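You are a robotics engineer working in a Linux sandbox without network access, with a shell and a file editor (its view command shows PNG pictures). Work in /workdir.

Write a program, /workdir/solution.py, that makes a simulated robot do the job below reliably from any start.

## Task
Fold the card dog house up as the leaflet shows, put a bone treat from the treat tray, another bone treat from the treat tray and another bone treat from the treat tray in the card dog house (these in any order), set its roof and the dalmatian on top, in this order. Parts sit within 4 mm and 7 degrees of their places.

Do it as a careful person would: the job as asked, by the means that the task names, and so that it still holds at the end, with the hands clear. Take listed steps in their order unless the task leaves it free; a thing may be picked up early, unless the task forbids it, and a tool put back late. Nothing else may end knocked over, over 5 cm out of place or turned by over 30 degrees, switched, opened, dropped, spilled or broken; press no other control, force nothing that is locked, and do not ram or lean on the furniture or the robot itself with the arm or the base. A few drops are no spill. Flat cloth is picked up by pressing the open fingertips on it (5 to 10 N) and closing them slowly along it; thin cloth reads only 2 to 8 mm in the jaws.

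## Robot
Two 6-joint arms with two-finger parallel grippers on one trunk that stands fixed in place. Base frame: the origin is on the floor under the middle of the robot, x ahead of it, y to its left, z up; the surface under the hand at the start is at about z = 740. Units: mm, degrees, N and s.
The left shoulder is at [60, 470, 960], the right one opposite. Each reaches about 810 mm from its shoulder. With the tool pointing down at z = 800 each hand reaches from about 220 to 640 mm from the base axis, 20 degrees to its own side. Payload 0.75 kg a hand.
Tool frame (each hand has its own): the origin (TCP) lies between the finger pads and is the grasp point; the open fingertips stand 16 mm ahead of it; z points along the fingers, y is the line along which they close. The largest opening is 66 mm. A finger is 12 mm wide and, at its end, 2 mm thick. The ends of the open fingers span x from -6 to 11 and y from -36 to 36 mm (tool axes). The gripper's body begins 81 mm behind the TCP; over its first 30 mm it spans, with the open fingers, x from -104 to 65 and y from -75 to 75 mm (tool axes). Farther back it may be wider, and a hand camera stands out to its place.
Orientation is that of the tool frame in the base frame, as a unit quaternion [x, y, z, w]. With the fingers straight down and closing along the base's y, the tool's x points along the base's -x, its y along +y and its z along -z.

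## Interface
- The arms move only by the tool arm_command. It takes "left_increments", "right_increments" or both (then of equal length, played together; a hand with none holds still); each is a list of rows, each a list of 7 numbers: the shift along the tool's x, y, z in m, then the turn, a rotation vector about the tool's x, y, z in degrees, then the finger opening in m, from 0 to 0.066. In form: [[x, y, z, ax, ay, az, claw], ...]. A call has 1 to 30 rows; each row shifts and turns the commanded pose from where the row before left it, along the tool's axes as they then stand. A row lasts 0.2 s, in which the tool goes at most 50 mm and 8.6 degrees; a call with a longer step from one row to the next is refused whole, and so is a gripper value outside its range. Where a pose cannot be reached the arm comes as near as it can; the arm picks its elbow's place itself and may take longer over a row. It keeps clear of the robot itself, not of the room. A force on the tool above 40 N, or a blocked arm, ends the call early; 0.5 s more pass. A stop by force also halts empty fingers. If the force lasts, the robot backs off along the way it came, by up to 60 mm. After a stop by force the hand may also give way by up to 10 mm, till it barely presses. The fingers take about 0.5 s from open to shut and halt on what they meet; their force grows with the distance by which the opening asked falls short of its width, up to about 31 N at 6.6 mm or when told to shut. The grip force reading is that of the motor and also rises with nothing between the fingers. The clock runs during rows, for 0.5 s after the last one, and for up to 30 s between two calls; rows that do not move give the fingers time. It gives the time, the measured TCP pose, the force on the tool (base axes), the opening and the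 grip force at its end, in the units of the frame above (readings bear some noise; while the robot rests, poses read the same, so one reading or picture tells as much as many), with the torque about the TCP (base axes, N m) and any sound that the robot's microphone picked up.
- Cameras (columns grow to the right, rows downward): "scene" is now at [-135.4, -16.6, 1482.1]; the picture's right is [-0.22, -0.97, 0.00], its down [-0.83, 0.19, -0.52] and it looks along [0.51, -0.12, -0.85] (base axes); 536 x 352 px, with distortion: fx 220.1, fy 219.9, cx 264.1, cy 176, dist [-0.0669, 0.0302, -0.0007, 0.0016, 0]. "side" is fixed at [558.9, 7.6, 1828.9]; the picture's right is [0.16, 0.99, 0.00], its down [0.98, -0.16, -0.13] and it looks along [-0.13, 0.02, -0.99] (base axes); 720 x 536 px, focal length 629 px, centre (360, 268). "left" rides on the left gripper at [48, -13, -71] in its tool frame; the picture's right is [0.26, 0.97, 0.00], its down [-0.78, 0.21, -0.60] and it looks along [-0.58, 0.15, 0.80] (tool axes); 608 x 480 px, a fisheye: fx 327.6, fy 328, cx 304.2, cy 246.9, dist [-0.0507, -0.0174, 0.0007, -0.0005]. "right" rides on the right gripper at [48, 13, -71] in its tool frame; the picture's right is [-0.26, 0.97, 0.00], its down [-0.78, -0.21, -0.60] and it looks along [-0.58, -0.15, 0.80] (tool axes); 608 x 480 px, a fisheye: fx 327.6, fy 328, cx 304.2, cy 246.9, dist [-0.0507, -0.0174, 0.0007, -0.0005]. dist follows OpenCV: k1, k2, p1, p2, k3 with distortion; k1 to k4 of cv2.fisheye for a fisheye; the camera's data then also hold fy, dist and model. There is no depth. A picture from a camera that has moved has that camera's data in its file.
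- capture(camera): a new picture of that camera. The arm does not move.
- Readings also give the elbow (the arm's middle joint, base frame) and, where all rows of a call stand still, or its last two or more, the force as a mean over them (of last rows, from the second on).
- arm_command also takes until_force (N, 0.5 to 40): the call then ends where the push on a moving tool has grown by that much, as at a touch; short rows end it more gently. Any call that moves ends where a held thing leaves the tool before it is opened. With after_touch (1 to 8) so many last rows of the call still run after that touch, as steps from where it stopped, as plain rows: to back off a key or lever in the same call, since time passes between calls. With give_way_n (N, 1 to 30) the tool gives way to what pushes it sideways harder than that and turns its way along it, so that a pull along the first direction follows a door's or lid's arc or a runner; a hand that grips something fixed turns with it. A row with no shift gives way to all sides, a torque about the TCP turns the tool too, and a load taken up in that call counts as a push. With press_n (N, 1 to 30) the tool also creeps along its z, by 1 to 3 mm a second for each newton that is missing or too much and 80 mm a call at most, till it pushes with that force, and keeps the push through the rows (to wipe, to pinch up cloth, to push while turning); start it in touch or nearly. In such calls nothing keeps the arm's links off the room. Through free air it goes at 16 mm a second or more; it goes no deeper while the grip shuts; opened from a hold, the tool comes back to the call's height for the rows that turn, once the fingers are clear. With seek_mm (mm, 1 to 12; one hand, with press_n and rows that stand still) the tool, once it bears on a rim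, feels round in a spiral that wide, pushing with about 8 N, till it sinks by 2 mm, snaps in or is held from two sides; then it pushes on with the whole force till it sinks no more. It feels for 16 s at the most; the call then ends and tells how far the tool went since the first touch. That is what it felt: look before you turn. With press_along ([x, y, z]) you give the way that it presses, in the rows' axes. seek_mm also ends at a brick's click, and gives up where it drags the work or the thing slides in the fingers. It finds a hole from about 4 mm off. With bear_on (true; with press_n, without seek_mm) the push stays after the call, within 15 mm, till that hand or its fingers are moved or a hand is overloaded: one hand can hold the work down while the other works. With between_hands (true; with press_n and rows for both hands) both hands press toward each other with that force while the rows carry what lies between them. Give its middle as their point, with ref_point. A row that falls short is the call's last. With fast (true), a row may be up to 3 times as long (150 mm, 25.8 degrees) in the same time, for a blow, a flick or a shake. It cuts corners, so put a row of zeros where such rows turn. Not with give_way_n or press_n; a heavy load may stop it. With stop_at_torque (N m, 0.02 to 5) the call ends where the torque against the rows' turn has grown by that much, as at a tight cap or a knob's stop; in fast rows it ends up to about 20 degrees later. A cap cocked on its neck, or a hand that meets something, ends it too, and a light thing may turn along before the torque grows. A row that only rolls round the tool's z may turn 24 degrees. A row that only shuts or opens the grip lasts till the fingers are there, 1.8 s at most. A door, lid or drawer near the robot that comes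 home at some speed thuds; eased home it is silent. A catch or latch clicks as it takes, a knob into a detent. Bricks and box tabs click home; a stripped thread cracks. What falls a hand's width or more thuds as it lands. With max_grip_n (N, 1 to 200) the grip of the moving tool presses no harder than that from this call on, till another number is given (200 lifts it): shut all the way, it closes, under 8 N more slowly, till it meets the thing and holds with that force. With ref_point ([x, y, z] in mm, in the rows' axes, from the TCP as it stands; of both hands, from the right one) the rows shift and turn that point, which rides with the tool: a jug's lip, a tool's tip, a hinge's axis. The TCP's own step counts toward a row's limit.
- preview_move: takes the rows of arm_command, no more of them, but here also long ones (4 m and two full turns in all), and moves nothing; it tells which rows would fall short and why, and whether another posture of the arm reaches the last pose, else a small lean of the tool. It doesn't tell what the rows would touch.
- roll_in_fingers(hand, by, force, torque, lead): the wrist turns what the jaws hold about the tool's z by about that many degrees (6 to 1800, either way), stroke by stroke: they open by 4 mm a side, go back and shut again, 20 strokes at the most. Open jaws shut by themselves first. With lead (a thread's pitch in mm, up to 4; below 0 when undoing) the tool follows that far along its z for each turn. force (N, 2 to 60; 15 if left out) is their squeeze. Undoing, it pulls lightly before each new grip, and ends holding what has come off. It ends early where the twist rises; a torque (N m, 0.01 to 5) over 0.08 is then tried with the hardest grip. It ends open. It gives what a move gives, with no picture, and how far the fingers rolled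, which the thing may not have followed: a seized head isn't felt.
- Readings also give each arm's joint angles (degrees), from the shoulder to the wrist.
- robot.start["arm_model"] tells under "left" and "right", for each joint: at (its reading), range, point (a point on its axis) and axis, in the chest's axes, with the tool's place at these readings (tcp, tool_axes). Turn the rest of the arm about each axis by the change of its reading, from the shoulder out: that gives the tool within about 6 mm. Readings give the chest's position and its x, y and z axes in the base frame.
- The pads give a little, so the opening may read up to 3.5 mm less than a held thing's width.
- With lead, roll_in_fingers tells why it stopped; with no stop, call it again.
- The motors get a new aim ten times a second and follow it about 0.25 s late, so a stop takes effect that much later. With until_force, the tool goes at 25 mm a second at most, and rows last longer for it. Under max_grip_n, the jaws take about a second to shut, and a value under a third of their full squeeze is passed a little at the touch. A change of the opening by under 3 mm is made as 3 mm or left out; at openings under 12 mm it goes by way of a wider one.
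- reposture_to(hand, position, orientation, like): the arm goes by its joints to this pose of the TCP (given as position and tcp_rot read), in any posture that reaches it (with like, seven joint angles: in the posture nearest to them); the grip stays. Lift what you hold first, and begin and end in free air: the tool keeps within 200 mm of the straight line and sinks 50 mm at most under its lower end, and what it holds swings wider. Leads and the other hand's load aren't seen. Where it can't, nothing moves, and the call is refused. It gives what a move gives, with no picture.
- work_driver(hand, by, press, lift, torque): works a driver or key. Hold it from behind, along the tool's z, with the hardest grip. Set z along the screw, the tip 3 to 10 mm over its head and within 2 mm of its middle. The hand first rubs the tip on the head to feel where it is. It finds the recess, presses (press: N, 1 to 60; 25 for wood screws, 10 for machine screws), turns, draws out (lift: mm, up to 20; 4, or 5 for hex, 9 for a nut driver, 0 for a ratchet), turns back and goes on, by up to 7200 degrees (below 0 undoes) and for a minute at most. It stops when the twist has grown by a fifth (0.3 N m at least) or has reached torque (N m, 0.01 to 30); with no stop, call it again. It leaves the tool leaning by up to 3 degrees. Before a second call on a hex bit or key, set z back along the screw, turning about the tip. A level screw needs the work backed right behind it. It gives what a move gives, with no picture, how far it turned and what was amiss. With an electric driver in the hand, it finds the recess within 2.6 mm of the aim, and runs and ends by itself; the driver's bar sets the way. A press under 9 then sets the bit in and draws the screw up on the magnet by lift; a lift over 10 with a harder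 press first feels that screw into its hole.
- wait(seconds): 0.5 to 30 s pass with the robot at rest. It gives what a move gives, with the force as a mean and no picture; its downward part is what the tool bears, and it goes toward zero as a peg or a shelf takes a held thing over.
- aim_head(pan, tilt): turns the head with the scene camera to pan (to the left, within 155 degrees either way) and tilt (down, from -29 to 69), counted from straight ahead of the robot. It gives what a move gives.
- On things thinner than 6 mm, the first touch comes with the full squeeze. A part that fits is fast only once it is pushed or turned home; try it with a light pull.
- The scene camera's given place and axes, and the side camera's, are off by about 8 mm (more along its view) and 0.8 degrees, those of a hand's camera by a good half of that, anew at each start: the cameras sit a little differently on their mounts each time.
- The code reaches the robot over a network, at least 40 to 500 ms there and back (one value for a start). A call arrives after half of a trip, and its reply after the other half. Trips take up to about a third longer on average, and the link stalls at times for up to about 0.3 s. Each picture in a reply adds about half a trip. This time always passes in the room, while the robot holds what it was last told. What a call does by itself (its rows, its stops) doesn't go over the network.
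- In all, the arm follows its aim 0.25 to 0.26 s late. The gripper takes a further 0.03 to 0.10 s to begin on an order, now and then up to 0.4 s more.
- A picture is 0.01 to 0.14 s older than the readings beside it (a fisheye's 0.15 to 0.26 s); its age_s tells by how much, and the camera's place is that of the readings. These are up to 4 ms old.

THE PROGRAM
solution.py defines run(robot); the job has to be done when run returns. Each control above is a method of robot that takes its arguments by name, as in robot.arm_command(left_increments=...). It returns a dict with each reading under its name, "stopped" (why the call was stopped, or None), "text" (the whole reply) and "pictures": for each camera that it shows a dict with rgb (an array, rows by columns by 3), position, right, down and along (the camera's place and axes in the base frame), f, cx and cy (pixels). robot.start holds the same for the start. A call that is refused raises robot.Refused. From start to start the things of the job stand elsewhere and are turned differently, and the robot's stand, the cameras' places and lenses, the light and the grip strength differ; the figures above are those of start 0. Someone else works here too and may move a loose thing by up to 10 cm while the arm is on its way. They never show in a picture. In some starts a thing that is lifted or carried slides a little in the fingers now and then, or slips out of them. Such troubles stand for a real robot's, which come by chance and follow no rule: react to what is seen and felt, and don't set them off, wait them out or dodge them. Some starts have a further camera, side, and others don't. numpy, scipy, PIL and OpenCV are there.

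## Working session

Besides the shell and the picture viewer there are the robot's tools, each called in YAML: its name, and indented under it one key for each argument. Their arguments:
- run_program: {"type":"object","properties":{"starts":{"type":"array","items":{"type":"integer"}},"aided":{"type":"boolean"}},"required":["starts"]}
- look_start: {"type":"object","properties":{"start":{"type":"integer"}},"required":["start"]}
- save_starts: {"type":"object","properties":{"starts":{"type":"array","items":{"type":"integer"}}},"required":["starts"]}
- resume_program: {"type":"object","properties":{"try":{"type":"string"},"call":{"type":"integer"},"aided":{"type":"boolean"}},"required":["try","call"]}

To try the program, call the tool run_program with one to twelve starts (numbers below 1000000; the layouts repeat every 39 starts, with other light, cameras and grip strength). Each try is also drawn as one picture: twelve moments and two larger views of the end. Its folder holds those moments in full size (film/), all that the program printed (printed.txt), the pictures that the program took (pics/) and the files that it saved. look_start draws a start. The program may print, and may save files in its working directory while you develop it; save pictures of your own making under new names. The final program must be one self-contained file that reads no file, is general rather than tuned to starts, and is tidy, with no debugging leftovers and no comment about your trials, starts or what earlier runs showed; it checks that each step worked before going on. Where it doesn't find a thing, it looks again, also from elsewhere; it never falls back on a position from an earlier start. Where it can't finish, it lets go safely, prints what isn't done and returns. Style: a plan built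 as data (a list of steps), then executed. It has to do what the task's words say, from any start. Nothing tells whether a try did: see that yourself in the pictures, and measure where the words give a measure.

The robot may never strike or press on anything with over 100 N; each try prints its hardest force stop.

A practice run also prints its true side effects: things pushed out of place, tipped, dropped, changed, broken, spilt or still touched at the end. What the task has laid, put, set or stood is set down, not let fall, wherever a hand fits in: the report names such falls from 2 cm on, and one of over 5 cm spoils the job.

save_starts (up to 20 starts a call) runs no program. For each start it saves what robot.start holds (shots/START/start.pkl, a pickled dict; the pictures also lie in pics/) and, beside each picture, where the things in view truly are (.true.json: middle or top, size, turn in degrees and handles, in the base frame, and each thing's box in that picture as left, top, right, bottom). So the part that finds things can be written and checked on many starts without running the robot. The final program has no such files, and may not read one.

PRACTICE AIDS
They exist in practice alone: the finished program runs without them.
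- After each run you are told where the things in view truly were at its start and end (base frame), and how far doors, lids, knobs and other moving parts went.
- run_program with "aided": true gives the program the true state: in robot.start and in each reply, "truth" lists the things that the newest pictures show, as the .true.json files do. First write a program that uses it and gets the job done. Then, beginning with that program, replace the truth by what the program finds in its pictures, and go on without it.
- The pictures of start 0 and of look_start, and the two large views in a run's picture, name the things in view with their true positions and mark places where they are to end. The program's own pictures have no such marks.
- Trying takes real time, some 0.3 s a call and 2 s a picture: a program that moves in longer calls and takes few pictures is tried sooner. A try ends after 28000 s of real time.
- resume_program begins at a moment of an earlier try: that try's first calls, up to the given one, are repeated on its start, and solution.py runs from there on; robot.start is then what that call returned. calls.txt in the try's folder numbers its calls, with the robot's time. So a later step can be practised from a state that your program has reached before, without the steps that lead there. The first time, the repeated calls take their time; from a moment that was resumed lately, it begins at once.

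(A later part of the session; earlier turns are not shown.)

```bash
cd /workdir && wc -l src/*.py && cat dev/mk.sh && ls runs | tail -20
```

```text
   158 src/a_geom.py
   197 src/b_camera.py
   278 src/c_arm.py
   101 src/d_house.py
   182 src/e_see.py
    84 src/f_room.py
   161 src/g_parts.py
   194 src/h_bench.py
   146 src/i_shift.py
   333 src/j_fold.py
   314 src/k_fill.py
    70 src/z_plan.py
  2218 total
#!/bin/bash
# mk.sh [-s state] [-c code] files...
cd /workdir; S=""; C=""
if [ "$1" = "-s" ]; then S=$(cat $2); N=$(basename $2 .state); case $N in s[0-9]*) C="FIRST=${N#s}";; esac; shift 2; fi
if [ "$1" = "-c" ]; then C="$C
$2"; shift 2; fi
(cat src/[a-z]_*.py; echo "STATE='$S'"; cat dev/harness.py "$@"; echo "$C") > solution.py; python3 -m py_compile solution.py
045_start66
045_start67
045_start68
045_start69
046_start64
047_start60
048_start60
049_start65
049_start70
049_start71
049_start72
049_start73
049_start74
049_start75
049_start76
049_start77
049_start78
049_start79
050_start72
051_start72
```

```bash
cd /workdir && cat src/a_geom.py src/b_camera.py src/c_arm.py
```

```text
"""Folds the card dog house, fills it with three treats, and sets its roof and the dalmatian on top."""
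import collections
import copy
import functools
import itertools

import cv2
import numpy as np
from scipy.ndimage import gaussian_filter1d
from scipy.optimize import least_squares
from scipy.spatial.transform import Rotation

# ---------------------------------------------------------------- geometry (mm, degrees)

TABLE = 740.0
UP = np.array([0.0, 0.0, 1.0])


def vec(*values):
    return np.array(values, float)


def unit(v):
    v = np.asarray(v, float)
    return v / (np.linalg.norm(v, axis=-1, keepdims=True) + 1e-12)


def sin(a):
    return np.sin(np.radians(a))


def cos(a):
    return np.cos(np.radians(a))


def atan2(y, x):
    return np.degrees(np.arctan2(y, x))


def wrap(a, period=360.0):
    return (a + period / 2) % period - period / 2


def rx(a):
    c, s = cos(a), sin(a)
    return np.array([[1, 0, 0], [0, c, -s], [0, s, c]])


def ry(a):
    c, s = cos(a), sin(a)
    return np.array([[c, 0, s], [0, 1, 0], [-s, 0, c]])


def rz(a):
    c, s = cos(a), sin(a)
    return np.array([[c, -s, 0], [s, c, 0], [0, 0, 1]])


def rot(rotvec):
    return cv2.Rodrigues(np.radians(np.asarray(rotvec, float)))[0]


def rotvec(R):
    return Rotation.from_matrix(R).as_rotvec(degrees=True)


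def aim(z, x):
    """The axes with this z, and with x as near to the given direction as may be."""
    z = unit(z)
    x = unit(np.asarray(x, float) - z * np.dot(x, z))
    return np.column_stack([x, np.cross(z, x), z])


class Frame:
    """A rigid pose: origin p and axes R."""

    def __init__(self, p=(0, 0, 0), R=np.eye(3)):
        self.p, self.R = np.array(p, float), np.array(R, float)

    def __matmul__(self, other):
        return Frame(self.p + self.R @ other.p, self.R @ other.R)

    def __call__(self, points):
        return np.asarray(points, float) @ self.R.T + self.p

    def inv(self):
        return Frame(-self.R.T @ self.p, self.R.T)

    def shifted(self, d):
        return Frame(self.p + d, self.R)

    def nudged(self, six):
        """Shifted by the first three numbers and turned about its origin by the last three."""
        return Frame(self.p + six[:3], rot(six[3:]) @ self.R)

    def towards(self, other, share):
        return Frame(self.p + share * (other.p - self.p), self.R @ rot(share * rotvec(self.R.T @ other.R)))


def hinged(point, R):
    """The motion that turns by R about a point."""
    return Frame(np.asarray(point, float) - R @ point, R)


# ---------------------------------------------------------------- arm kinematics

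SIDE = {"left": 1, "right": -1}
UPPER_ARM, FOREARM, HAND, ELBOW_SET = 305.9, 300.0, 200.0, 11.23
JOINT_LOW = vec(-170, -100, 14, -170, 12, -170)
JOINT_HIGH = vec(170, 68, 170, 170, 122, 170)
REACH = 596.0


def shoulder(hand):
    return vec(60, 470 * SIDE[hand], 960)


def links(hand, q):
    """The frames at the elbow, at the wrist and at the TCP."""
    s = SIDE[hand]
    R = rz(-s * q[0]) @ ry(q[1])
    elbow = Frame(shoulder(hand) + R @ vec(59.55, 0, 300), R @ ry(q[2]))
    wrist = Frame(elbow([0, 0, FOREARM]), elbow.R @ rz(-s * q[3]) @ ry(q[4]))
    return elbow, wrist, Frame(wrist([0, 0, HAND]), wrist.R @ rz(-s * q[5]))


def forward(hand, q):
    return links(hand, q)[2]


def inverse(hand, pose):
    """The joint angles for a pose, and the distance from shoulder to wrist that it needs."""
    s = SIDE[hand]
    w = pose.p - HAND * pose.R[:, 2] - shoulder(hand)
    reach = np.linalg.norm(w)
    d = min(reach, UPPER_ARM + FOREARM - 0.01)
    raised = np.degrees(np.arccos((UPPER_ARM ** 2 + d * d - FOREARM ** 2) / (2 * UPPER_ARM * d)))
    bent = 180 - np.degrees(np.arccos((UPPER_ARM ** 2 + FOREARM ** 2 - d * d) / (2 * UPPER_ARM * FOREARM)))
    azimuth = atan2(w[1], w[0])
    q1, q2 = np.degrees(np.arccos(w[2] / reach)) - raised - ELBOW_SET, bent + ELBOW_SET
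    M = (rz(azimuth) @ ry(q1 + q2)).T @ pose.R
    pitch = np.degrees(np.arccos(np.clip(M[2, 2], -1, 1)))
    return vec(-s * azimuth, q1, q2, -s * atan2(M[1, 2], M[0, 2]), pitch, -s * atan2(M[2, 1], -M[2, 0])), reach


def joint_axes(hand, q):
    """Each joint's axis and a point on it."""
    s = SIDE[hand]
    elbow, wrist, _ = links(hand, q)
    axes = [-s * UP, elbow.R[:, 1], elbow.R[:, 1], -s * elbow.R[:, 2], wrist.R[:, 1], -s * wrist.R[:, 2]]
    return np.array(axes), np.array([shoulder(hand)] * 2 + [elbow.p] + [wrist.p] * 3)


def levers(hand, q, point):
    """The way that a point of the tool goes per radian of each joint."""
    axes, origins = joint_axes(hand, q)
    return np.cross(axes, point - origins)


# ---------------------------------------------------------------- cameras

MAT_COLOUR = vec(0.7, 1, 0.865)


class Camera:
    """A picture with its lens and its pose (x right, y down, z along the view)."""

    def __init__(self, picture):
        u, _, vt = np.linalg.svd(np.array([picture["right"], picture["down"], picture["along"]], float).T)
        self.pose = Frame(picture["position"], u @ vt)
        self.f = vec(picture["f"], picture.get("fy", picture["f"]))
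        self.centre = vec(picture["cx"], picture["cy"])
        self.fisheye = picture.get("model") == "fisheye"
        self.k = np.array(picture.get("dist", [0] * 5), float)
        self.rgb = np.asarray(picture["rgb"])
        self.cache = {}

    def at(self, pose):
        other = copy.copy(self)
        other.pose = pose
        return other

    def project(self, points):
        Q = (np.asarray(points, float) - self.pose.p) @ self.pose.R
        k = self.k
        if self.fisheye:
            r = np.hypot(Q[..., 0], Q[..., 1]) + 1e-9
            t = np.minimum(np.arctan2(r, Q[..., 2]), 1.45)
            t2 = t * t
            ab = Q[..., :2] * (t * (1 + t2 * (k[0] + t2 * (k[1] + t2 * (k[2] + t2 * k[3])))) / r)[..., None]
        else:
            ab = self._distort(np.clip(Q[..., :2] / np.maximum(Q[..., 2:], 1e-3), -2, 2))
        return ab * self.f + self.centre

    def _distort(self, ab):
        k, a, b = self.k, ab[..., 0], ab[..., 1]
        r2 = a * a + b * b
        d = 1 + r2 * (k[0] + r2 * (k[1] + r2 * k[4]))
        return np.stack([a * d + 2 * k[2] * a * b + k[3] * (r2 + 2 * a * a),
                         b * d + k[2] * (r2 + 2 * b * b) + 2 * k[3] * a * b], -1)

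    def rays(self, pixels):
        seen = (np.asarray(pixels, float) - self.centre) / self.f
        k = self.k
        if self.fisheye:
            r = np.linalg.norm(seen, axis=-1, keepdims=True) + 1e-9
            t = r.copy()
            for _ in range(8):
                t2 = t * t
                t = np.minimum(r / (1 + t2 * (k[0] + t2 * (k[1] + t2 * (k[2] + t2 * k[3])))), 1.5)
            local = np.concatenate([seen / r * np.sin(t), np.cos(t)], -1)
        else:
            ab = seen.copy()
            for _ in range(10):
                ab = ab + seen - self._distort(ab)
            local = unit(np.concatenate([ab, np.ones_like(ab[..., :1])], -1))
        return local @ self.pose.R.T

    def on_level(self, pixels, z):
        """Where the pixels' rays meet the level z."""
        rays = self.rays(pixels)
        return self.pose.p + rays * ((z - self.pose.p[2]) / np.minimum(rays[..., 2:], -1e-3))

    def shows(self, points, border=4):
        uv = self.project(points)
        return np.all((uv > border) & (uv < np.array(self.rgb.shape[1::-1]) - 1 - border), -1)

    def across(self, points, tangents, outward):
        """The pixels of edge points, and the picture's directions across the edges, pointing outward."""
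        uv = self.project(points)
        t = self.project(points + 0.1 * tangents) - uv
        n = unit(np.stack([-t[:, 1], t[:, 0]], 1))
        flip = np.sum((self.project(points + 0.1 * outward) - uv) * n, 1) < 0
        return uv, np.where(flip[:, None], -n, n)

    def layer(self, name):
        """A smoothed channel of the picture, or the mask of a material."""
        if not self.cache:
            self.cache.update(materials(self.rgb))
        return self.cache[name]

    def read(self, name, points):
        return sample(self.layer(name), self.project(points))


def balanced(rgb):
    """The picture, smoothed and freed of its colour cast by way of the green mat."""
    smooth = cv2.GaussianBlur(rgb.astype(np.float32), (0, 0), 0.8)
    r, g, b = cv2.split(smooth)
    mat = (r < 0.85 * g) & (b < g) & (g > 35)
    if mat.mean() < 0.02:
        return smooth
    return smooth * np.clip(MAT_COLOUR / np.median(smooth[mat] / g[mat, None], 0), 0.85, 1.15).astype(np.float32)


def materials(rgb):
    smooth = balanced(rgb)
    r, g, b = cv2.split(smooth)
    warm, yellow = (r - g) / (r + g + 8), (r - b) / (r + b + 8)
    bright, dim = (warm > 0.015) & (yellow > 0.06) & (r > 55), (warm > 0.05) & (yellow > 0.16) & (r > 30)
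    shaded = (r > 0.92 * g) & (b < 0.82 * g) & (g > 18)
    masks = {"card": (warm < 0.22) & (bright | dim),
             "shaded card": (warm < 0.22) & (bright | dim | shaded),
             "mat": (warm < -0.07) & (g > 30),
             "roof": (warm > 0.27) & (r > 45) & (g - b < 0.12 * r),
             "brown": (warm > 0.13) & (r > 45) & (g - b > 0.14 * r),
             "wood": (warm > 0.04) & (yellow > 0.15) & (g - b > 0.12 * r),
             "pale": (np.abs(warm) < 0.05) & (np.abs(yellow) < 0.1) & (g > 55)}
    layers = {name: mask.astype(np.float32) for name, mask in masks.items()}
    square = np.ones((5, 5), np.uint8)
    high, low = cv2.dilate(r, square), cv2.erode(r, square)
    grey = smooth.mean(2)
    around = cv2.GaussianBlur(grey, (0, 0), 5)
    return {"red": r, "green": g, "grey": grey, "warmth": 200 * warm, **layers,
            "spots": (around - cv2.GaussianBlur(grey, (0, 0), 1.3)) / (around + 15),
            "lit": (np.maximum(masks["card"], masks["mat"])).astype(np.float32),
            "contrast": cv2.GaussianBlur(np.minimum((high - low) / (high + 20) / 0.4, 1), (0, 0), 1)}


def sample(image, uv):
    flat = np.asarray(uv, np.float32).reshape(-1, 2)
    width = 4096
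    padded = np.zeros((-(-max(len(flat), 1) // width) * width, 2), np.float32)
    padded[:len(flat)] = flat
    values = cv2.remap(image, padded.reshape(-1, width, 2), None, cv2.INTER_LINEAR)
    return values.reshape(len(padded), *image.shape[2:])[:len(flat)].reshape(uv.shape[:-1] + image.shape[2:])


def scan(uv, n, span):
    """Steps along short lines across edges, and the pixels at these steps."""
    steps = np.arange(-span, span + 0.01, 0.5)
    return steps, uv[:, None] + n[:, None] * steps[:, None]


def slope(image, lines):
    """The rise per pixel along scan lines."""
    return 2 * gaussian_filter1d(sample(image, lines), 1.5, axis=1, order=1, mode="nearest")


def summit(score, steps):
    """The place and height of each row's highest score."""
    i = np.clip(score.argmax(1), 1, len(steps) - 2)
    a, b, c = (score[np.arange(len(i)), i + k] for k in (-1, 0, 1))
    return steps[i] + 0.5 * np.clip(0.5 * (a - c) / np.minimum(a - 2 * b + c, -1e-9), -1, 1), b


# ---------------------------------------------------------------- hand cameras against the fingers

TIP = vec(2.6, 0, 15.6)


def nominal_mount(hand):
    s = SIDE[hand]
    return Frame(vec(48, -13 * s, -71), aim(vec(-0.5765, 0.1527 * s, 0.8027), vec(0.256 * s, 0.9667, 0)))


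def finger_outline(opening):
    """Points, tangents and outward directions of the fingers' outline as the hand's camera sees it."""
    points, outward = [], []
    for s in (1, -1):
        pad = opening / 2 - 0.34
        back, front, share = np.arange(2, 26, 1.5), np.arange(2, 44, 2.5), np.linspace(0.15, 0.85, 8)
        points += [np.stack([7.39 + 0.21 * back, s * (pad + 2.71 + 0.41 * back), TIP[2] - back], 1),
                   np.stack([-2.13 - 0.35 * front, s * (pad + 0.1 * front), TIP[2] - front], 1),
                   np.stack([-2.13 + 9.52 * share, s * pad + 0 * share, TIP[2] + 0 * share], 1)]
        outward += [np.tile(o, (len(p), 1)) for o, p in zip(([0.7, 0.7 * s, 0.3], [-1, 0, 0.3], [0, 0, 1]), points[-3:])]
    return np.vstack(points), np.vstack([np.gradient(p, axis=0) for p in points]), np.vstack(outward)


def find_mount(camera, hand, opening):
    """The camera's pose in the tool frame, and the share of the fingers' outline that bears it out."""
    nominal = nominal_mount(hand)
    points, tangents, outward = finger_outline(opening)
    grey = camera.layer("grey")
    dark = np.log(np.minimum(cv2.GaussianBlur(grey, (0, 0), 1.3), 75) + 10)
    _, n = camera.at(nominal).across(points, tangents, outward)
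    shift = np.zeros(3)
    for step, count in ((1.5, 9), (0.5, 3)):
        axis = step * np.arange(-count, count + 1)
        grid = shift + np.stack(np.meshgrid(axis, axis, axis), -1).reshape(-1, 3)
        uv = camera.at(nominal).project(points - grid[:, None])
        shift = grid[(sample(dark, uv + 3 * n) - sample(dark, uv - 3 * n)).sum(1).argmax()]
    six = np.r_[shift, 0, 0, 0]
    for span in (6, 3):
        uv, n = camera.at(nominal.nudged(six)).across(points, tangents, outward)
        steps, lines = scan(uv, n, span)
        offset, rise = summit(slope(grey, lines) / (1 + (sample(grey, lines - 3 * n[:, None]) / 55) ** 4), steps)
        seen = uv + n * offset[:, None]

        def misfit(x):
            gaps = np.sum((camera.at(nominal.nudged(x)).project(points) - seen) * n, 1)[rise > 5]
            return np.r_[gaps / 0.8, x[:3] / 8, x[3:] / 0.6]
        six = least_squares(misfit, six, loss="cauchy").x
    return nominal.nudged(six), np.sum(np.abs(misfit(six)[:-6]) < 1) / len(points)


# ---------------------------------------------------------------- what is known

class Belief:
    """Named blocks of numbers with one joint covariance: the arms' errors and the things' poses."""

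    def __init__(self):
        self.x, self.P, self.index = np.zeros(0), np.zeros((0, 0)), {}

    def __getitem__(self, name):
        return self.x[self.index[name]]

    def set(self, name, mean, sigma):
        n = len(mean)
        if name not in self.index:
            self.index[name] = np.arange(len(self.x), len(self.x) + n)
            self.x, self.P = np.r_[self.x, np.zeros(n)], np.pad(self.P, (0, n))
        i = self.index[name]
        self.x[i], self.P[i, :], self.P[:, i] = mean, 0, 0
        self.P[i, i] = np.square(sigma)

    def sigma(self, name):
        i = self.index[name]
        return np.sqrt(self.P[i, i])

    def loosen(self, name, sigma):
        i = self.index[name]
        self.P[i, i] += np.square(sigma)

    def fade(self, name, keep, sigma):
        """Lets a block drift back toward zero with the given spread."""
        i = self.index[name]
        self.x[i] *= keep
        self.P[i, :] *= keep
        self.P[:, i] *= keep
        self.loosen(name, np.sqrt(1 - keep ** 2) * np.asarray(sigma))

    def copy(self):
        return copy.deepcopy(self)

    def adopt(self, other):
        self.x, self.P, self.index = other.x.copy(), other.P.copy(), dict(other.index)

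    def refine(self, prior, names, misfit, soft=1.5, rounds=3):
        """Fits the named blocks to residuals (in units of their noise), starting from the present values."""
        i = np.concatenate([self.index[name] for name in names])
        stiffness = np.linalg.inv(prior.P[np.ix_(i, i)])
        for _ in range(rounds):
            r = misfit()
            J = np.empty((len(r), len(i)))
            for column, k in enumerate(i):
                self.x[k] += 0.01
                J[:, column] = (misfit() - r) / 0.01
                self.x[k] -= 0.01
            w = 1 / (1 + (r / soft) ** 2)
            H = J.T @ (J * w[:, None]) + stiffness
            self.x[i] -= np.linalg.solve(H, J.T @ (w * r) + stiffness @ (self.x[i] - prior.x[i]))
        gain = prior.P[:, i] @ stiffness
        self.x = prior.x + gain @ (self.x[i] - prior.x[i])
        P = prior.P - gain @ (prior.P[np.ix_(i, i)] - np.linalg.inv(H)) @ gain.T
        self.P = (P + P.T) / 2


# ---------------------------------------------------------------- one arm

STICTION = vec(0.13, 0.80, 0.36, 0.22, 0.22, 0.15)      # degrees by which each joint trails its command
SOFTNESS = vec(1.33, 0.22, 0.25, 5.4, 1.5, 5.5)         # degrees per N m
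ERROR_MEAN = vec(0, 0, 0, 0, 0, 0, 0.7, 0, 0, 0, 0.38, 0, 0, 0, 0)
ERROR_SIGMA = vec(0.7, 0.4, 0.4, 3, 3, 3, 0.3, 0.3, 1, 0.1, 0.15, 0.3, 5, 5, 3)
PLAY_SIGMA = vec(0.7, 0.7, 0.6, 0.2, 0.2, 0.2)


class Goal:
    """A true pose of the TCP, with the opening (None: as before) and a force to exert at the fingertips."""

    def __init__(self, pose, opening=None, push=(0, 0, 0)):
        self.pose, self.opening, self.push = pose, opening, np.array(push, float)

    def within(self, frame):
        return Goal(frame @ self.pose, self.opening, frame.R @ self.push)

    def shifted(self, d):
        return Goal(self.pose.shifted(d), self.opening, self.push)


def touch(point, R, opening, finger=0, push=(0, 0, 0)):
    """The goal that puts a fingertip (1 or -1 along the tool's y; 0: midway between them) at a point."""
    return Goal(Frame(np.asarray(point, float) - R @ (TIP + vec(0, finger * opening / 2, 0)), R), opening, push)


class Arm:
    """Turns true poses into commands, allowing for the readings' errors, for sag and for friction."""

    def __init__(self, hand, belief, reply):
        self.hand, self.belief = hand, belief
        self.blocks = [hand + " error", hand + " play"]
        belief.set(self.blocks[0], ERROR_MEAN, ERROR_SIGMA)
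        belief.set(self.blocks[1], np.zeros(6), PLAY_SIGMA)
        self.mount = nominal_mount(hand)
        self.read(reply)
        self.command = self.reading
        self.opening = self.width
        self.trim = np.zeros(6)
        self.wanted, self.heading, self.push = self.q.copy(), np.zeros(6), np.zeros(3)
        self.looked_from = self.q.copy()

    def read(self, reply):
        hand = self.hand
        self.reading = Frame(reply[hand + "_position"], Rotation.from_quat(reply[hand + "_tcp_rot"]).as_matrix())
        self.q = inverse(hand, self.reading)[0]
        self.force = np.array(reply[hand + "_ft_force"], float)
        self.width = float(reply[hand + "_gripper_width"])

    def true_pose(self, q, belief=None):
        error, play = ((belief or self.belief)[name] for name in self.blocks)
        pose = forward(self.hand, q + error[:6]) @ Frame(error[6:9], rot(error[9:12]))
        return pose.shifted(error[12:]).nudged(play)

    def joints_for(self, pose):
        error, play = (self.belief[name] for name in self.blocks)
        plain = pose.nudged(-play).shifted(-error[12:]) @ Frame(error[6:9], rot(error[9:12])).inv()
        q, reach = inverse(self.hand, plain)
        return q - error[:6], reach

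    def margin(self, pose):
        """How far inside the arm's range a pose lies; below zero it is out of it."""
        q, reach = self.joints_for(pose)
        margin = min(np.min(q - JOINT_LOW), np.min(JOINT_HIGH - q), (REACH - reach) / 2)
        return min(margin, gap_to_stand(hand_balls(self.hand, pose, 20))) if pose.p[0] < 330 else margin

    @property
    def pose(self):
        return self.true_pose(self.q)

    @property
    def target(self):
        return self.true_pose(self.wanted)

    def lead(self, q, heading, push):
        """The angles by which the command has to lead the joints."""
        tip = forward(self.hand, q)(TIP)
        lever = levers(self.hand, q, tip) / 1000
        sag = vec(0, 0.55 - 1.9 * sin(q[1] + ELBOW_SET), 0, 4.5 * lever[3, 2], -0.7 + 2.5 * lever[4, 2], 0)
        return self.trim + sag + STICTION * heading + SOFTNESS * (lever @ push)

    def step(self, q, push, opening):
        """The rows that take the arm on to these joint angles."""
        change = q - self.wanted
        self.heading = np.where(np.abs(change) > 0.02, np.sign(change), self.heading)
        self.wanted, self.push, self.opening = q, push, opening
        return forward(self.hand, q + self.lead(q, self.heading, push))

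    def learn(self, moved):
        """Corrects the lead by what the joints that moved in free air fell short."""
        self.trim = np.clip(self.trim + np.where(moved, 0.7, 0) * np.clip(self.wanted - self.q, -2, 2), -3, 3)


# ---------------------------------------------------------------- both arms

class Stopped(Exception):
    """A move was cut short."""


class Body:
    """The robot: moves, pictures and sounds."""

    def __init__(self, robot):
        self.robot, self.reply, self.belief = robot, robot.start, Belief()
        self.arms = {hand: Arm(hand, self.belief, robot.start) for hand in SIDE}
        self.clicks, self.at_rest = 0, True

    def take(self, reply):
        self.reply, self.at_rest = reply, False
        self.clicks += str(reply.get("heard", "")).count("click")
        for arm in self.arms.values():
            arm.read(reply)
            if "commanded pose is now the measured" in reply["text"]:
                arm.command, arm.wanted, arm.push = arm.reading, arm.q.copy(), np.zeros(3)

    def picture(self, name):
        """A picture of the robot at rest; pictures are older than the readings."""
        if not self.at_rest:
            self.wait(0.5)
        for arm in self.arms.values():
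            way = np.abs(arm.q - arm.looked_from).sum()
            if way > 0.5:
                self.belief.fade(arm.blocks[1], 0.9 * np.exp(-way / 60), PLAY_SIGMA)
                arm.looked_from = arm.q.copy()
        return Camera(self.robot.capture(camera=name)["pictures"][name])

    def wait(self, seconds):
        self.take(self.robot.wait(seconds=seconds))
        self.at_rest = True

    def play(self, tracks, **options):
        """Runs lists of (joint angles, push, opening), one a hand and all equally long, a row for each entry."""
        rows = {hand: [] for hand in tracks}
        for entries in zip(*tracks.values()):
            ends = {hand: self.arms[hand].step(*entry) for hand, entry in zip(tracks, entries)}
            starts = {hand: self.arms[hand].command for hand in tracks}
            parts = max(max(np.linalg.norm(ends[h].p - starts[h].p) / 49,
                            np.linalg.norm(rotvec(starts[h].R.T @ ends[h].R)) / 8.5) for h in tracks)
            parts = max(1, int(np.ceil(parts)))
            for hand in tracks:
                arm = self.arms[hand]
                for k in range(parts):
                    pose = starts[hand].towards(ends[hand], (k + 1) / parts)
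                    change, arm.command = arm.command.inv() @ pose, pose
                    rows[hand].append([*map(float, change.p / 1000), *map(float, rotvec(change.R)),
                                       float(np.clip(arm.opening, 0, 66)) / 1000])
        for first in range(0, len(rows[next(iter(rows))]), 30):
            self.take(self.robot.arm_command(**{h + "_increments": r[first:first + 30] for h, r in rows.items()}, **options))
            if self.reply["stopped"]:
                raise Stopped(self.reply["stopped"])

    def move(self, speed=25, turn=6, rest=0, free=False, options=None, **goals):
        """Takes the hands along straight lines through their goals, by at most speed and turn a row."""
        goals = {hand: way if isinstance(way, list) else [way] for hand, way in goals.items()}
        goals = {hand: [g if isinstance(g, Goal) else Goal(g) for g in way] for hand, way in goals.items()}
        arms = [self.arms[hand] for hand in goals]
        before = {arm.hand: arm.q for arm in arms}
        last = {arm.hand: Goal(arm.target, arm.opening, arm.push) for arm in arms}
        tracks = {hand: [] for hand in goals}
        for stage in zip(*goals.values()):
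            count = max(max(np.linalg.norm(g.pose.p - last[h].pose.p) / speed, np.linalg.norm(g.push - last[h].push) / 6,
                            np.linalg.norm(rotvec(g.pose.R.T @ last[h].pose.R)) / turn) for h, g in zip(goals, stage))
            count = max(1, int(np.ceil(count)))
            for arm, goal in zip(arms, stage):
                start = last[arm.hand]
                opening = start.opening if goal.opening is None else goal.opening
                for share in np.arange(1, count + 1) / count:
                    q, reach = arm.joints_for(start.pose.towards(goal.pose, share))
                    if reach > REACH + 8 or np.any(q < JOINT_LOW - 4) or np.any(q > JOINT_HIGH + 4):
                        raise Stopped(f"out of the {arm.hand} arm's range")
                    tracks[arm.hand].append((q, start.push + share * (goal.push - start.push), opening))
                last[arm.hand] = Goal(goal.pose, opening, goal.push)
        self.play({hand: track + track[-1:] * rest for hand, track in tracks.items()}, **(options or {}))
        if free:
            for arm in arms:
                arm.learn(np.abs(arm.q - before[arm.hand]) > 0.15)

    def swing(self, **goals):
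        """Takes the hands to their goals by their joints, slowing toward the end and never sagging on the way."""
        arms = [self.arms[hand] for hand in goals]
        before, ends = [arm.q for arm in arms], [arm.joints_for(goals[arm.hand].pose)[0] for arm in arms]
        count = int(max(max(np.max(np.abs(end - arm.wanted) / vec(4, 4, 5, 7, 6, 8)),
                            np.linalg.norm(goals[arm.hand].pose.p - arm.target.p) / 38) for arm, end in zip(arms, ends))) + 2
        tracks = {}
        for arm, end in zip(arms, ends):
            opening = arm.opening if goals[arm.hand].opening is None else goals[arm.hand].opening
            floor = min(lowest(arm.hand, arm.true_pose(q)) for q in (arm.wanted, end))
            tracks[arm.hand] = []
            for share in np.r_[np.arange(1, count) / (count - 0.6), 1]:
                q = arm.wanted + share * (end - arm.wanted)
                sag = floor - lowest(arm.hand, arm.true_pose(q))
                if sag > 1:
                    q = np.clip(arm.joints_for(arm.true_pose(q).shifted(sag * UP))[0], q - 25, q + 25)
                tracks[arm.hand].append((q, np.zeros(3), opening))
        self.play(tracks)
        for arm, q in zip(arms, before):
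            arm.learn(np.abs(arm.q - q) > 0.15)

    def settle(self, hand, pose, tolerance=0.7, tries=4):
        """Brings a free hand to a pose, joint by joint, and leaves the joints in the middle of their slack."""
        arm = self.arms[hand]
        q = arm.joints_for(pose)[0]
        for _ in range(tries):
            if np.linalg.norm(arm.pose(TIP) - pose(TIP)) < tolerance or arm.force[2] > 14:
                break
            before, short = arm.q, q - arm.q
            matters = np.abs(short) * np.linalg.norm(levers(hand, q, pose(TIP)), axis=1).clip(100) / 57.3 > tolerance / 3
            arm.wanted, arm.heading = q, np.where(matters, np.sign(short), 0)
            self.play({hand: [(q, np.zeros(3), arm.opening)] * 2})
            arm.learn(matters | (np.abs(arm.q - before) > 0.15))
        if np.linalg.norm(arm.pose(TIP) - pose(TIP)) > tolerance + 5:
            arm.trim[:] = 0
            raise Stopped(f"the {hand} hand doesn't get to its place")
```

```bash
cd /workdir && cat src/d_house.py src/e_see.py src/f_room.py
```

```text
# ---------------------------------------------------------------- the card house

CARD = 2.0
GABLE_HINGE, GABLE_APEX = 56.1, 159.3
EAR_HINGE, WALL_HINGE, TOP_HINGE, INNER_HINGE, WALL_END = 68.5, 70.8, 122.8, 127.5, 178.3
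ENDS = (-1, 1)
HINGES = ([("gable", sy) for sy in ENDS] + [("ear", sx, sy) for sx in ENDS for sy in ENDS]
          + [(part, sx) for sx in ENDS for part in ("outer", "top", "inner")])


def panel_shapes():
    """Each panel's corners in the flat blank; the door is in the gable at -y."""
    shapes = {("base",): [(WALL_HINGE, -GABLE_HINGE), (WALL_HINGE, GABLE_HINGE),
                          (-WALL_HINGE, GABLE_HINGE), (-WALL_HINGE, -GABLE_HINGE)]}
    for s in ENDS:
        shapes["gable", s] = np.multiply([(-EAR_HINGE, GABLE_HINGE), (EAR_HINGE, GABLE_HINGE), (EAR_HINGE, 112.6),
                                          (0, GABLE_APEX), (-EAR_HINGE, 112.6)], (1, s))
        for part, x0, y0, x1, y1 in (("outer", WALL_HINGE, 56.3, TOP_HINGE, 56.3), ("top", TOP_HINGE, 53.3, INNER_HINGE, 53),
                                     ("inner", INNER_HINGE, 53, WALL_END, 50.3)):
            shapes[part, s] = np.multiply([(x0, y0), (x0, -y0), (x1, -y1), (x1, y1)], (s, 1))
        for sy in ENDS:
            shapes["ear", s, sy] = np.multiply([(EAR_HINGE, 106.3), (EAR_HINGE, 57.6), (120.3, 58.3), (120.3, 90.3),
                                                (95, 104)], (s, sy))
    return {name: np.c_[np.array(corners, float), np.zeros(len(corners))] for name, corners in shapes.items()}


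SHAPES = panel_shapes()


def panel_frames(angles):
    """For each panel, the motion from the flat blank to its place; angles as in HINGES."""
    a = dict(zip(HINGES, angles))
    frames = {("base",): Frame()}
    for s in ENDS:
        frames["gable", s] = hinged(vec(0, s * GABLE_HINGE, 0), rx(s * a["gable", s]))
        for sx in ENDS:
            frames["ear", sx, s] = frames["gable", s] @ hinged(vec(sx * EAR_HINGE, 0, 0), ry(-sx * a["ear", sx, s]))
        chain = Frame()
        for part, x in (("outer", WALL_HINGE), ("top", TOP_HINGE), ("inner", INNER_HINGE)):
            chain = frames[part, s] = chain @ hinged(vec(s * x, 0, 0), ry(-s * a[part, s]))
    return frames


def within(corners, points):
    """Which points lie over a convex outline."""
    sides, to = np.roll(corners, -1, 0) - corners, points[:, None] - corners
    turn = sides[:, 0] * to[..., 1] - sides[:, 1] * to[..., 0]
    return np.all(turn > 0, 1) | np.all(turn < 0, 1)


def blank_edges(spacing=5.0):
    """Points along the panels' edges and the base's slots: panel, point, tangent, outward direction."""
    rows = []
    for name, corners in SHAPES.items():
        for a, b in zip(corners, np.roll(corners, -1, 0)):
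            length, t = np.linalg.norm(b - a), unit(b - a)
            out = np.cross(t, UP) * np.sign(np.cross(t, UP) @ (a - corners.mean(0)))
            count = int((length - 6) / spacing)
            rows += [(name, a + t * s, t, out) for s in np.linspace(3, length - 3, max(count + 1, 0)) if length > 12]
    for sx in ENDS:
        for y in (-38, -33, -27, -22, 22, 27, 33, 38):
            rows += [(("base",), vec(sx * 66.3 + e * 1.7, y, 0), vec(0, 1, 0), vec(-e, 0, 0)) for e in ENDS]
    names = list(SHAPES)
    return (np.array([names.index(r[0]) for r in rows]), *(np.array([r[k] for r in rows]) for k in (1, 2, 3)))


EDGE_PANEL, EDGE_POINT, EDGE_TANGENT, EDGE_OUT = blank_edges()
EDGE_IS_CUT = ~np.any([within(corners, EDGE_POINT + 3 * EDGE_OUT) for corners in SHAPES.values()], 0)


def on_table(x, y, yaw):
    return Frame(vec(x, y, TABLE + CARD / 2), rz(yaw))


def placed_panels(belief, folds=None):
    """Rotations and origins of all panels, in the order of SHAPES."""
    house, frames = on_table(*belief["house"]), panel_frames(belief["folds"] if folds is None else folds)
    placed = [house @ frames[name] for name in SHAPES]
    return np.array([f.R for f in placed]), np.array([f.p for f in placed])


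def on_panels(panels, local, which=slice(None)):
    """Points that belong to the edge points, taken from the flat blank to their places."""
    R, p = (part[EDGE_PANEL[which]] for part in panels)
    return np.einsum("nij,nj->ni", R, local[which]) + p


def turned_with_panels(panels, directions):
    return np.einsum("nij,nj->ni", panels[0][EDGE_PANEL], directions)


def hidden_by_panels(eye, points, panels, skip=-1):
    """Which points lie behind a panel other than their own, seen from the eye."""
    hidden = np.zeros(len(points), bool)
    for k, (corners, R, p) in enumerate(zip(SHAPES.values(), *panels)):
        e, local = (eye - p) @ R, (points - p) @ R
        share = e[2] / (e[2] - local[:, 2] + 1e-9)
        crossed = within(corners, e + share[:, None] * (local - e))
        hidden |= crossed & (share > 0) & (share < 1) & (np.abs(local[:, 2]) > 1.5) & (skip != k)
    return hidden


# ---------------------------------------------------------------- fitting models to pictures

class View:
    """A picture whose camera pose follows the belief."""

    def __init__(self, camera, arm=None):
        self.camera, self.arm = camera, arm
        self.q = None if arm is None else arm.q.copy()
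        self.blocks = arm.blocks if arm else ["head"]

    def posed(self, belief):
        if self.arm is None:
            return self.camera.at(self.camera.pose.nudged(belief["head"]))
        return self.camera.at(self.arm.true_pose(self.q, belief) @ self.arm.mount)


def fit(belief, view, model, spans=(12, 7, 4, 3), guess=None):
    """Refines the belief with one picture of a model, starting from a guessed pose; returns the matches that agree."""
    prior, blocks = belief.copy(), list(dict.fromkeys([*view.blocks, *model.blocks]))
    if guess is not None:
        corners = model.corners[view.posed(belief).shows(guess(model.corners), -60)]
        pixels = view.posed(belief).project(guess(corners))
        belief.refine(prior, blocks, lambda: (view.posed(belief).project(model.pose(corners)) - pixels).ravel() / 2, soft=50, rounds=4)
    for span in spans:
        points, seen, n = model.match(view.posed(belief), span)
        if len(seen) < 8:
            belief.adopt(prior)
            return 0

        def misfit():
            return np.sum((view.posed(belief).project(points()) - seen) * n, 1)
        belief.refine(prior, blocks, misfit, soft=max(0.6, span / 5), rounds=2)
    return int(np.sum(np.abs(misfit()) < 1))


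def search(pose, judge, reach, step, turns, lifts=(0,), plane=np.eye(3)):
    """The best of a grid of shifts and turns of a pose in a plane; judge(axes, places) scores many places at once."""
    shifts = step * np.arange(-(reach // step), reach // step + 1)
    places = pose.p + np.stack(np.meshgrid(shifts, shifts, lifts), -1).reshape(-1, 3) @ plane.T
    best = (-np.inf, pose)
    for turn in turns:
        R = rot(turn * plane[:, 2]) @ pose.R
        score = judge(R, places[:, None])
        if score.max() > best[0]:
            best = (score.max(), Frame(places[score.argmax()], R))
    return best


def box_corners(*half):
    return np.stack(np.meshgrid(*[(-h, 0, h) for h in half]), -1).reshape(-1, 3).astype(float)


# ---------------------------------------------------------------- seeing the house

class House:
    """The card's pose on the table and the angles of its folds."""

    blocks = ["house", "folds"]
    corners = box_corners(70, 56, 0)

    def __init__(self, belief):
        self.belief = belief
        belief.set("house", [400, 0, 0], [200, 200, 90])
        belief.set("folds", np.zeros(len(HINGES)), np.full(len(HINGES), 0.2))

    @property
    def pose(self):
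        return on_table(*self.place)

    @property
    def place(self):
        return self.belief["house"]

    @property
    def finished(self):
        return self.belief["folds"].min() > 75

    @property
    def material(self):
        return "shaded card" if self.finished else "card"

    @property
    def footprint(self):
        return self.pose.inv()(on_panels(placed_panels(self.belief), EDGE_POINT))[::3] * (1, 1, 0)

    def panel(self, *name):
        return self.pose @ panel_frames(self.belief["folds"])[name]

    def fold(self, *hinge):
        return self.belief["folds"][HINGES.index(hinge)]

    def set_folds(self, angles, sigma=3):
        folds, sigmas = self.belief["folds"], self.belief.sigma("folds")
        for hinge, angle in angles.items():
            folds[HINGES.index(hinge)], sigmas[HINGES.index(hinge)] = angle, sigma
        self.belief.set("folds", folds, sigmas)

    def put(self, pose, sigma):
        self.belief.set("house", [*pose.p[:2], atan2(pose.R[1, 0], pose.R[0, 0])], sigma)

    def turn_round(self):
        """Swaps the finished house's front and back in the belief."""
        self.belief.x[self.belief.index["house"][2]] += 180

    def match(self, camera, span):
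        """Looks across the predicted edges for the step from card to mat."""
        panels = placed_panels(self.belief)
        normal = turned_with_panels(panels, np.tile(UP, (len(EDGE_POINT), 1)))
        facing = np.sum(unit(camera.pose.p - on_panels(panels, EDGE_POINT)) * normal, 1)
        local = EDGE_POINT + UP * (CARD / 2 * np.sign(facing))[:, None]
        world = on_panels(panels, local)
        shown = camera.shows(world) & (np.abs(facing) > 0.1) & ~hidden_by_panels(camera.pose.p, world, panels, EDGE_PANEL)
        uv, n = camera.across(world, turned_with_panels(panels, EDGE_TANGENT), turned_with_panels(panels, EDGE_OUT))
        steps, lines = scan(uv, n, span)
        beyond = np.max([sample(camera.layer("mat"), lines + d * n[:, None]) for d in (1.5, 3, 6)], 0)
        fall = np.maximum(-slope(camera.layer("red"), lines), -0.6 * slope(camera.layer("warmth"), lines))
        offset, strength = summit(fall * sample(camera.layer(self.material), lines - 3 * n[:, None]) * beyond, steps)
        good = shown & (strength > 4)
        return lambda: on_panels(placed_panels(self.belief), local, good), (uv + n * offset[:, None])[good], n[good]

    def outline(self, eye, margin):
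        """Pairs of points just inside and just outside the house's outline as seen from the eye, in its frame."""
        panels = placed_panels(self.belief)
        rim = on_panels(panels, EDGE_POINT)
        ray, out = unit(rim - eye), turned_with_panels(panels, EDGE_OUT)
        across = unit(np.cross(ray, turned_with_panels(panels, EDGE_TANGENT)))
        across *= margin * np.sign(np.sum(across * out, 1, keepdims=True))

        def covered(points):
            return hidden_by_panels(eye, eye + 4 * (points - eye), panels)
        clear = covered(rim - across) & covered(rim - 1.5 * across) & ~covered(rim + across) & ~covered(rim + across / 2)
        return self.pose.inv()((rim - across)[clear]), self.pose.inv()((rim + across)[clear])

    def find(self, camera, reach, step, turns, lifts=(0,)):
        """The pose at which the house's outline best meets the picture's, and the share of it that does."""
        pose = self.pose

        def judge(R, places):
            eye = pose(Frame(pose.p, R).inv()(camera.pose.p))
            inside, outside = (part[::2] @ R.T + places for part in self.outline(eye, 0.8 * step))
            return (camera.read(self.material, inside) * camera.read("mat", outside)).sum(1) / (inside.shape[1] + 10)
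        return search(pose, judge, reach, step, turns, lifts)

    def borne_out(self, camera):
        """The share of the outline in view at which the picture agrees with the belief."""
        inside, outside = (self.pose(part) for part in self.outline(camera.pose.p, 4 if camera.fisheye else 7))
        agrees = camera.read(self.material, inside) * camera.read("mat", outside)
        differs = camera.read("mat", inside) + camera.read("card", outside) * camera.read("lit", inside) / 2
        return agrees.sum() / (agrees.sum() + np.minimum(differs, 1).sum() + 3)

    def judge_folds(self, camera, evidence, folds, moving):
        """How well the cut edges of the moving panels meet edges in the picture, and their faces meet card."""
        panels = placed_panels(self.belief, folds)
        mine = EDGE_IS_CUT & np.isin(EDGE_PANEL, moving)
        rim, face = (on_panels(panels, EDGE_POINT - d * EDGE_OUT, mine) for d in (0, 5))
        shown = camera.shows(rim) & ~hidden_by_panels(camera.pose.p, rim, panels, EDGE_PANEL[mine])
        shown = shown * np.maximum(camera.read("lit", rim), camera.read("lit", face))
        uv = camera.project(rim)
        length = np.linalg.norm(camera.project(on_panels(panels, EDGE_POINT + EDGE_TANGENT, mine)) - uv, axis=1)
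        length *= np.linalg.norm(rim - camera.pose.p, axis=1) / camera.f[0]
        return np.sum(shown * length * sample(evidence, uv)) - np.sum(camera.read("mat", face))

    def measure(self, camera, hinges, choices):
        """Sets some folds to the choice of angles that the picture bears out best; returns its score."""
        columns = [HINGES.index(hinge) for hinge in hinges]
        moving = [list(SHAPES).index(hinge) for hinge in hinges]
        evidence = camera.layer("contrast") - 0.5
        known = np.zeros(evidence.shape, np.uint8)
        edges = camera.project(on_panels(placed_panels(self.belief), EDGE_POINT))
        for k, name in enumerate(SHAPES):
            if k not in moving and not (name[0] == "ear" and ("gable", name[2]) in hinges):
                line = edges[EDGE_PANEL == k].round().astype(np.int32)
                steps = np.linalg.norm(np.diff(EDGE_POINT[EDGE_PANEL == k], axis=0), axis=1)
                cv2.polylines(known, np.split(line, np.flatnonzero(steps > 8) + 1), False, 1, 7)
        evidence[known > 0] = np.minimum(evidence[known > 0], 0.1)
        trials = np.tile(self.belief["folds"], (len(choices), 1))
        trials[:, columns] = np.reshape(choices, (len(choices), -1))
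        scores = [self.judge_folds(camera, evidence, folds, moving) for folds in trials]
        self.set_folds(dict(zip(hinges, trials[np.argmax(scores), columns])), 2)
        return max(scores)


# ---------------------------------------------------------------- keeping clear

STAND_FRONT, STAND_TOP = 180.0, 835.0


@functools.lru_cache(None)
def hand_shape(hand, opening):
    balls = [(52, -14 * SIDE[hand], -77, 13), (-82, 0, -112, 29), (-45, 0, -115, 18), (0, 0, -125, 34), (0, 0, -185, 38)]
    balls += [(x, y, -95, 16) for x in (-12, 8) for y in (-60, -36, -12, 12, 36, 60)]
    for s in ENDS:
        for depth in (8, 20, 35, 52, 72):
            r = 1.4 + 0.2 * depth
            balls += [(TIP[0] - 0.07 * depth + e * (3.4 + 0.08 * depth), s * (opening / 2 + 0.05 * depth + r),
                       TIP[2] - depth, r) for e in ENDS]
    return np.array(balls, float)


def hand_balls(hand, pose, opening):
    """The hand as balls: rows of x, y, z and radius."""
    balls = hand_shape(hand, round(opening))
    return np.c_[pose(balls[:, :3]), balls[:, 3]]


def lowest(hand, pose):
    balls = hand_balls(hand, pose, 66)
    return np.min(balls[:, 2] - balls[:, 3])


def gap_between(a, b):
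    return np.min(np.linalg.norm(a[:, None, :3] - b[:, :3], axis=2) - a[:, None, 3] - b[:, 3])


def gap_to_stand(balls):
    return np.min(np.hypot(np.maximum(balls[:, 0] - STAND_FRONT, 0), np.maximum(balls[:, 2] - STAND_TOP, 0)) - balls[:, 3])


def gap_to_box(balls, frame, half):
    outside = np.abs(frame.inv()(balls[:, :3])) - half
    return np.min(np.linalg.norm(np.maximum(outside, 0), axis=1) + np.minimum(outside.max(1), 0) - balls[:, 3])


def gap_to_panel(balls, frame, corners):
    local = frame.inv()(balls[:, :3])
    sides = unit(np.cross(np.roll(corners, -1, 0) - corners, UP))
    sides *= np.sign(np.sum(sides * (corners - corners.mean(0)), 1, keepdims=True))
    beside = np.maximum(np.sum((local[:, None] - corners) * sides, 2).max(1), 0)
    return np.min(np.hypot(beside, local[:, 2]) - balls[:, 3])


class Plan:
    """A map of the table seen from above, with the distance from each cell to the nearest other thing."""

    CELL = 4.0
    X, Y = np.arange(150, 800, CELL), np.arange(-700, 701, CELL)

    def __init__(self, camera, house):
        self.points = np.stack([*np.meshgrid(self.X, self.Y, indexing="ij"), np.full((len(self.X), len(self.Y)), TABLE)], -1)
        mat = camera.read("mat", self.points) > 0.5
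        self.edge = np.percentile(self.X[mat[:, np.abs(self.Y) < 450].argmax(0)], 30)
        cells = self.points.reshape(-1, 3)
        folds = house.belief["folds"] * (np.abs(house.belief["folds"]) > 6)
        own = hidden_by_panels(camera.pose.p, cells - 2 * UP, placed_panels(house.belief, folds)).reshape(mat.shape)
        self.own = cv2.dilate(own.astype(np.uint8), np.ones((7, 7), np.uint8)) > 0
        brightest = np.maximum(camera.read("red", self.points), camera.read("green", self.points))
        things = ~mat & ~self.own & (brightest > 70) & (self.points[..., 0] > self.edge + 16)
        self.things = cv2.morphologyEx(things.astype(np.uint8), cv2.MORPH_OPEN, np.ones((4, 4), np.uint8)) > 0
        self.distance = self.CELL * cv2.distanceTransform((~self.things).astype(np.uint8), cv2.DIST_L2, 5)

    def room(self, points):
        cells = (np.asarray(points, float)[..., :2] - (self.X[0], self.Y[0])) / self.CELL
        return sample(self.distance, np.clip(cells, 0, np.array(self.distance.shape) - 1)[..., ::-1])

    def gap(self, balls, height=115):
        """How far a hand keeps from the things on the table, taking all of them to be that high."""
        beside = self.room(balls[:, :3])
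        return np.min(np.hypot(beside, np.maximum(balls[:, 2] - TABLE - height, 0)) - balls[:, 3])


def viewpoint(target, azimuth, lean, distance):
    """The pose whose camera sees a target between the open fingertips, from that azimuth and distance."""
    R = rz(azimuth) @ ry(lean) @ aim(-UP, [1, 0, 0])
    return Frame(target - R @ (vec(48, 0, -71) + distance * vec(-sin(20), 0, cos(20))), R)
```

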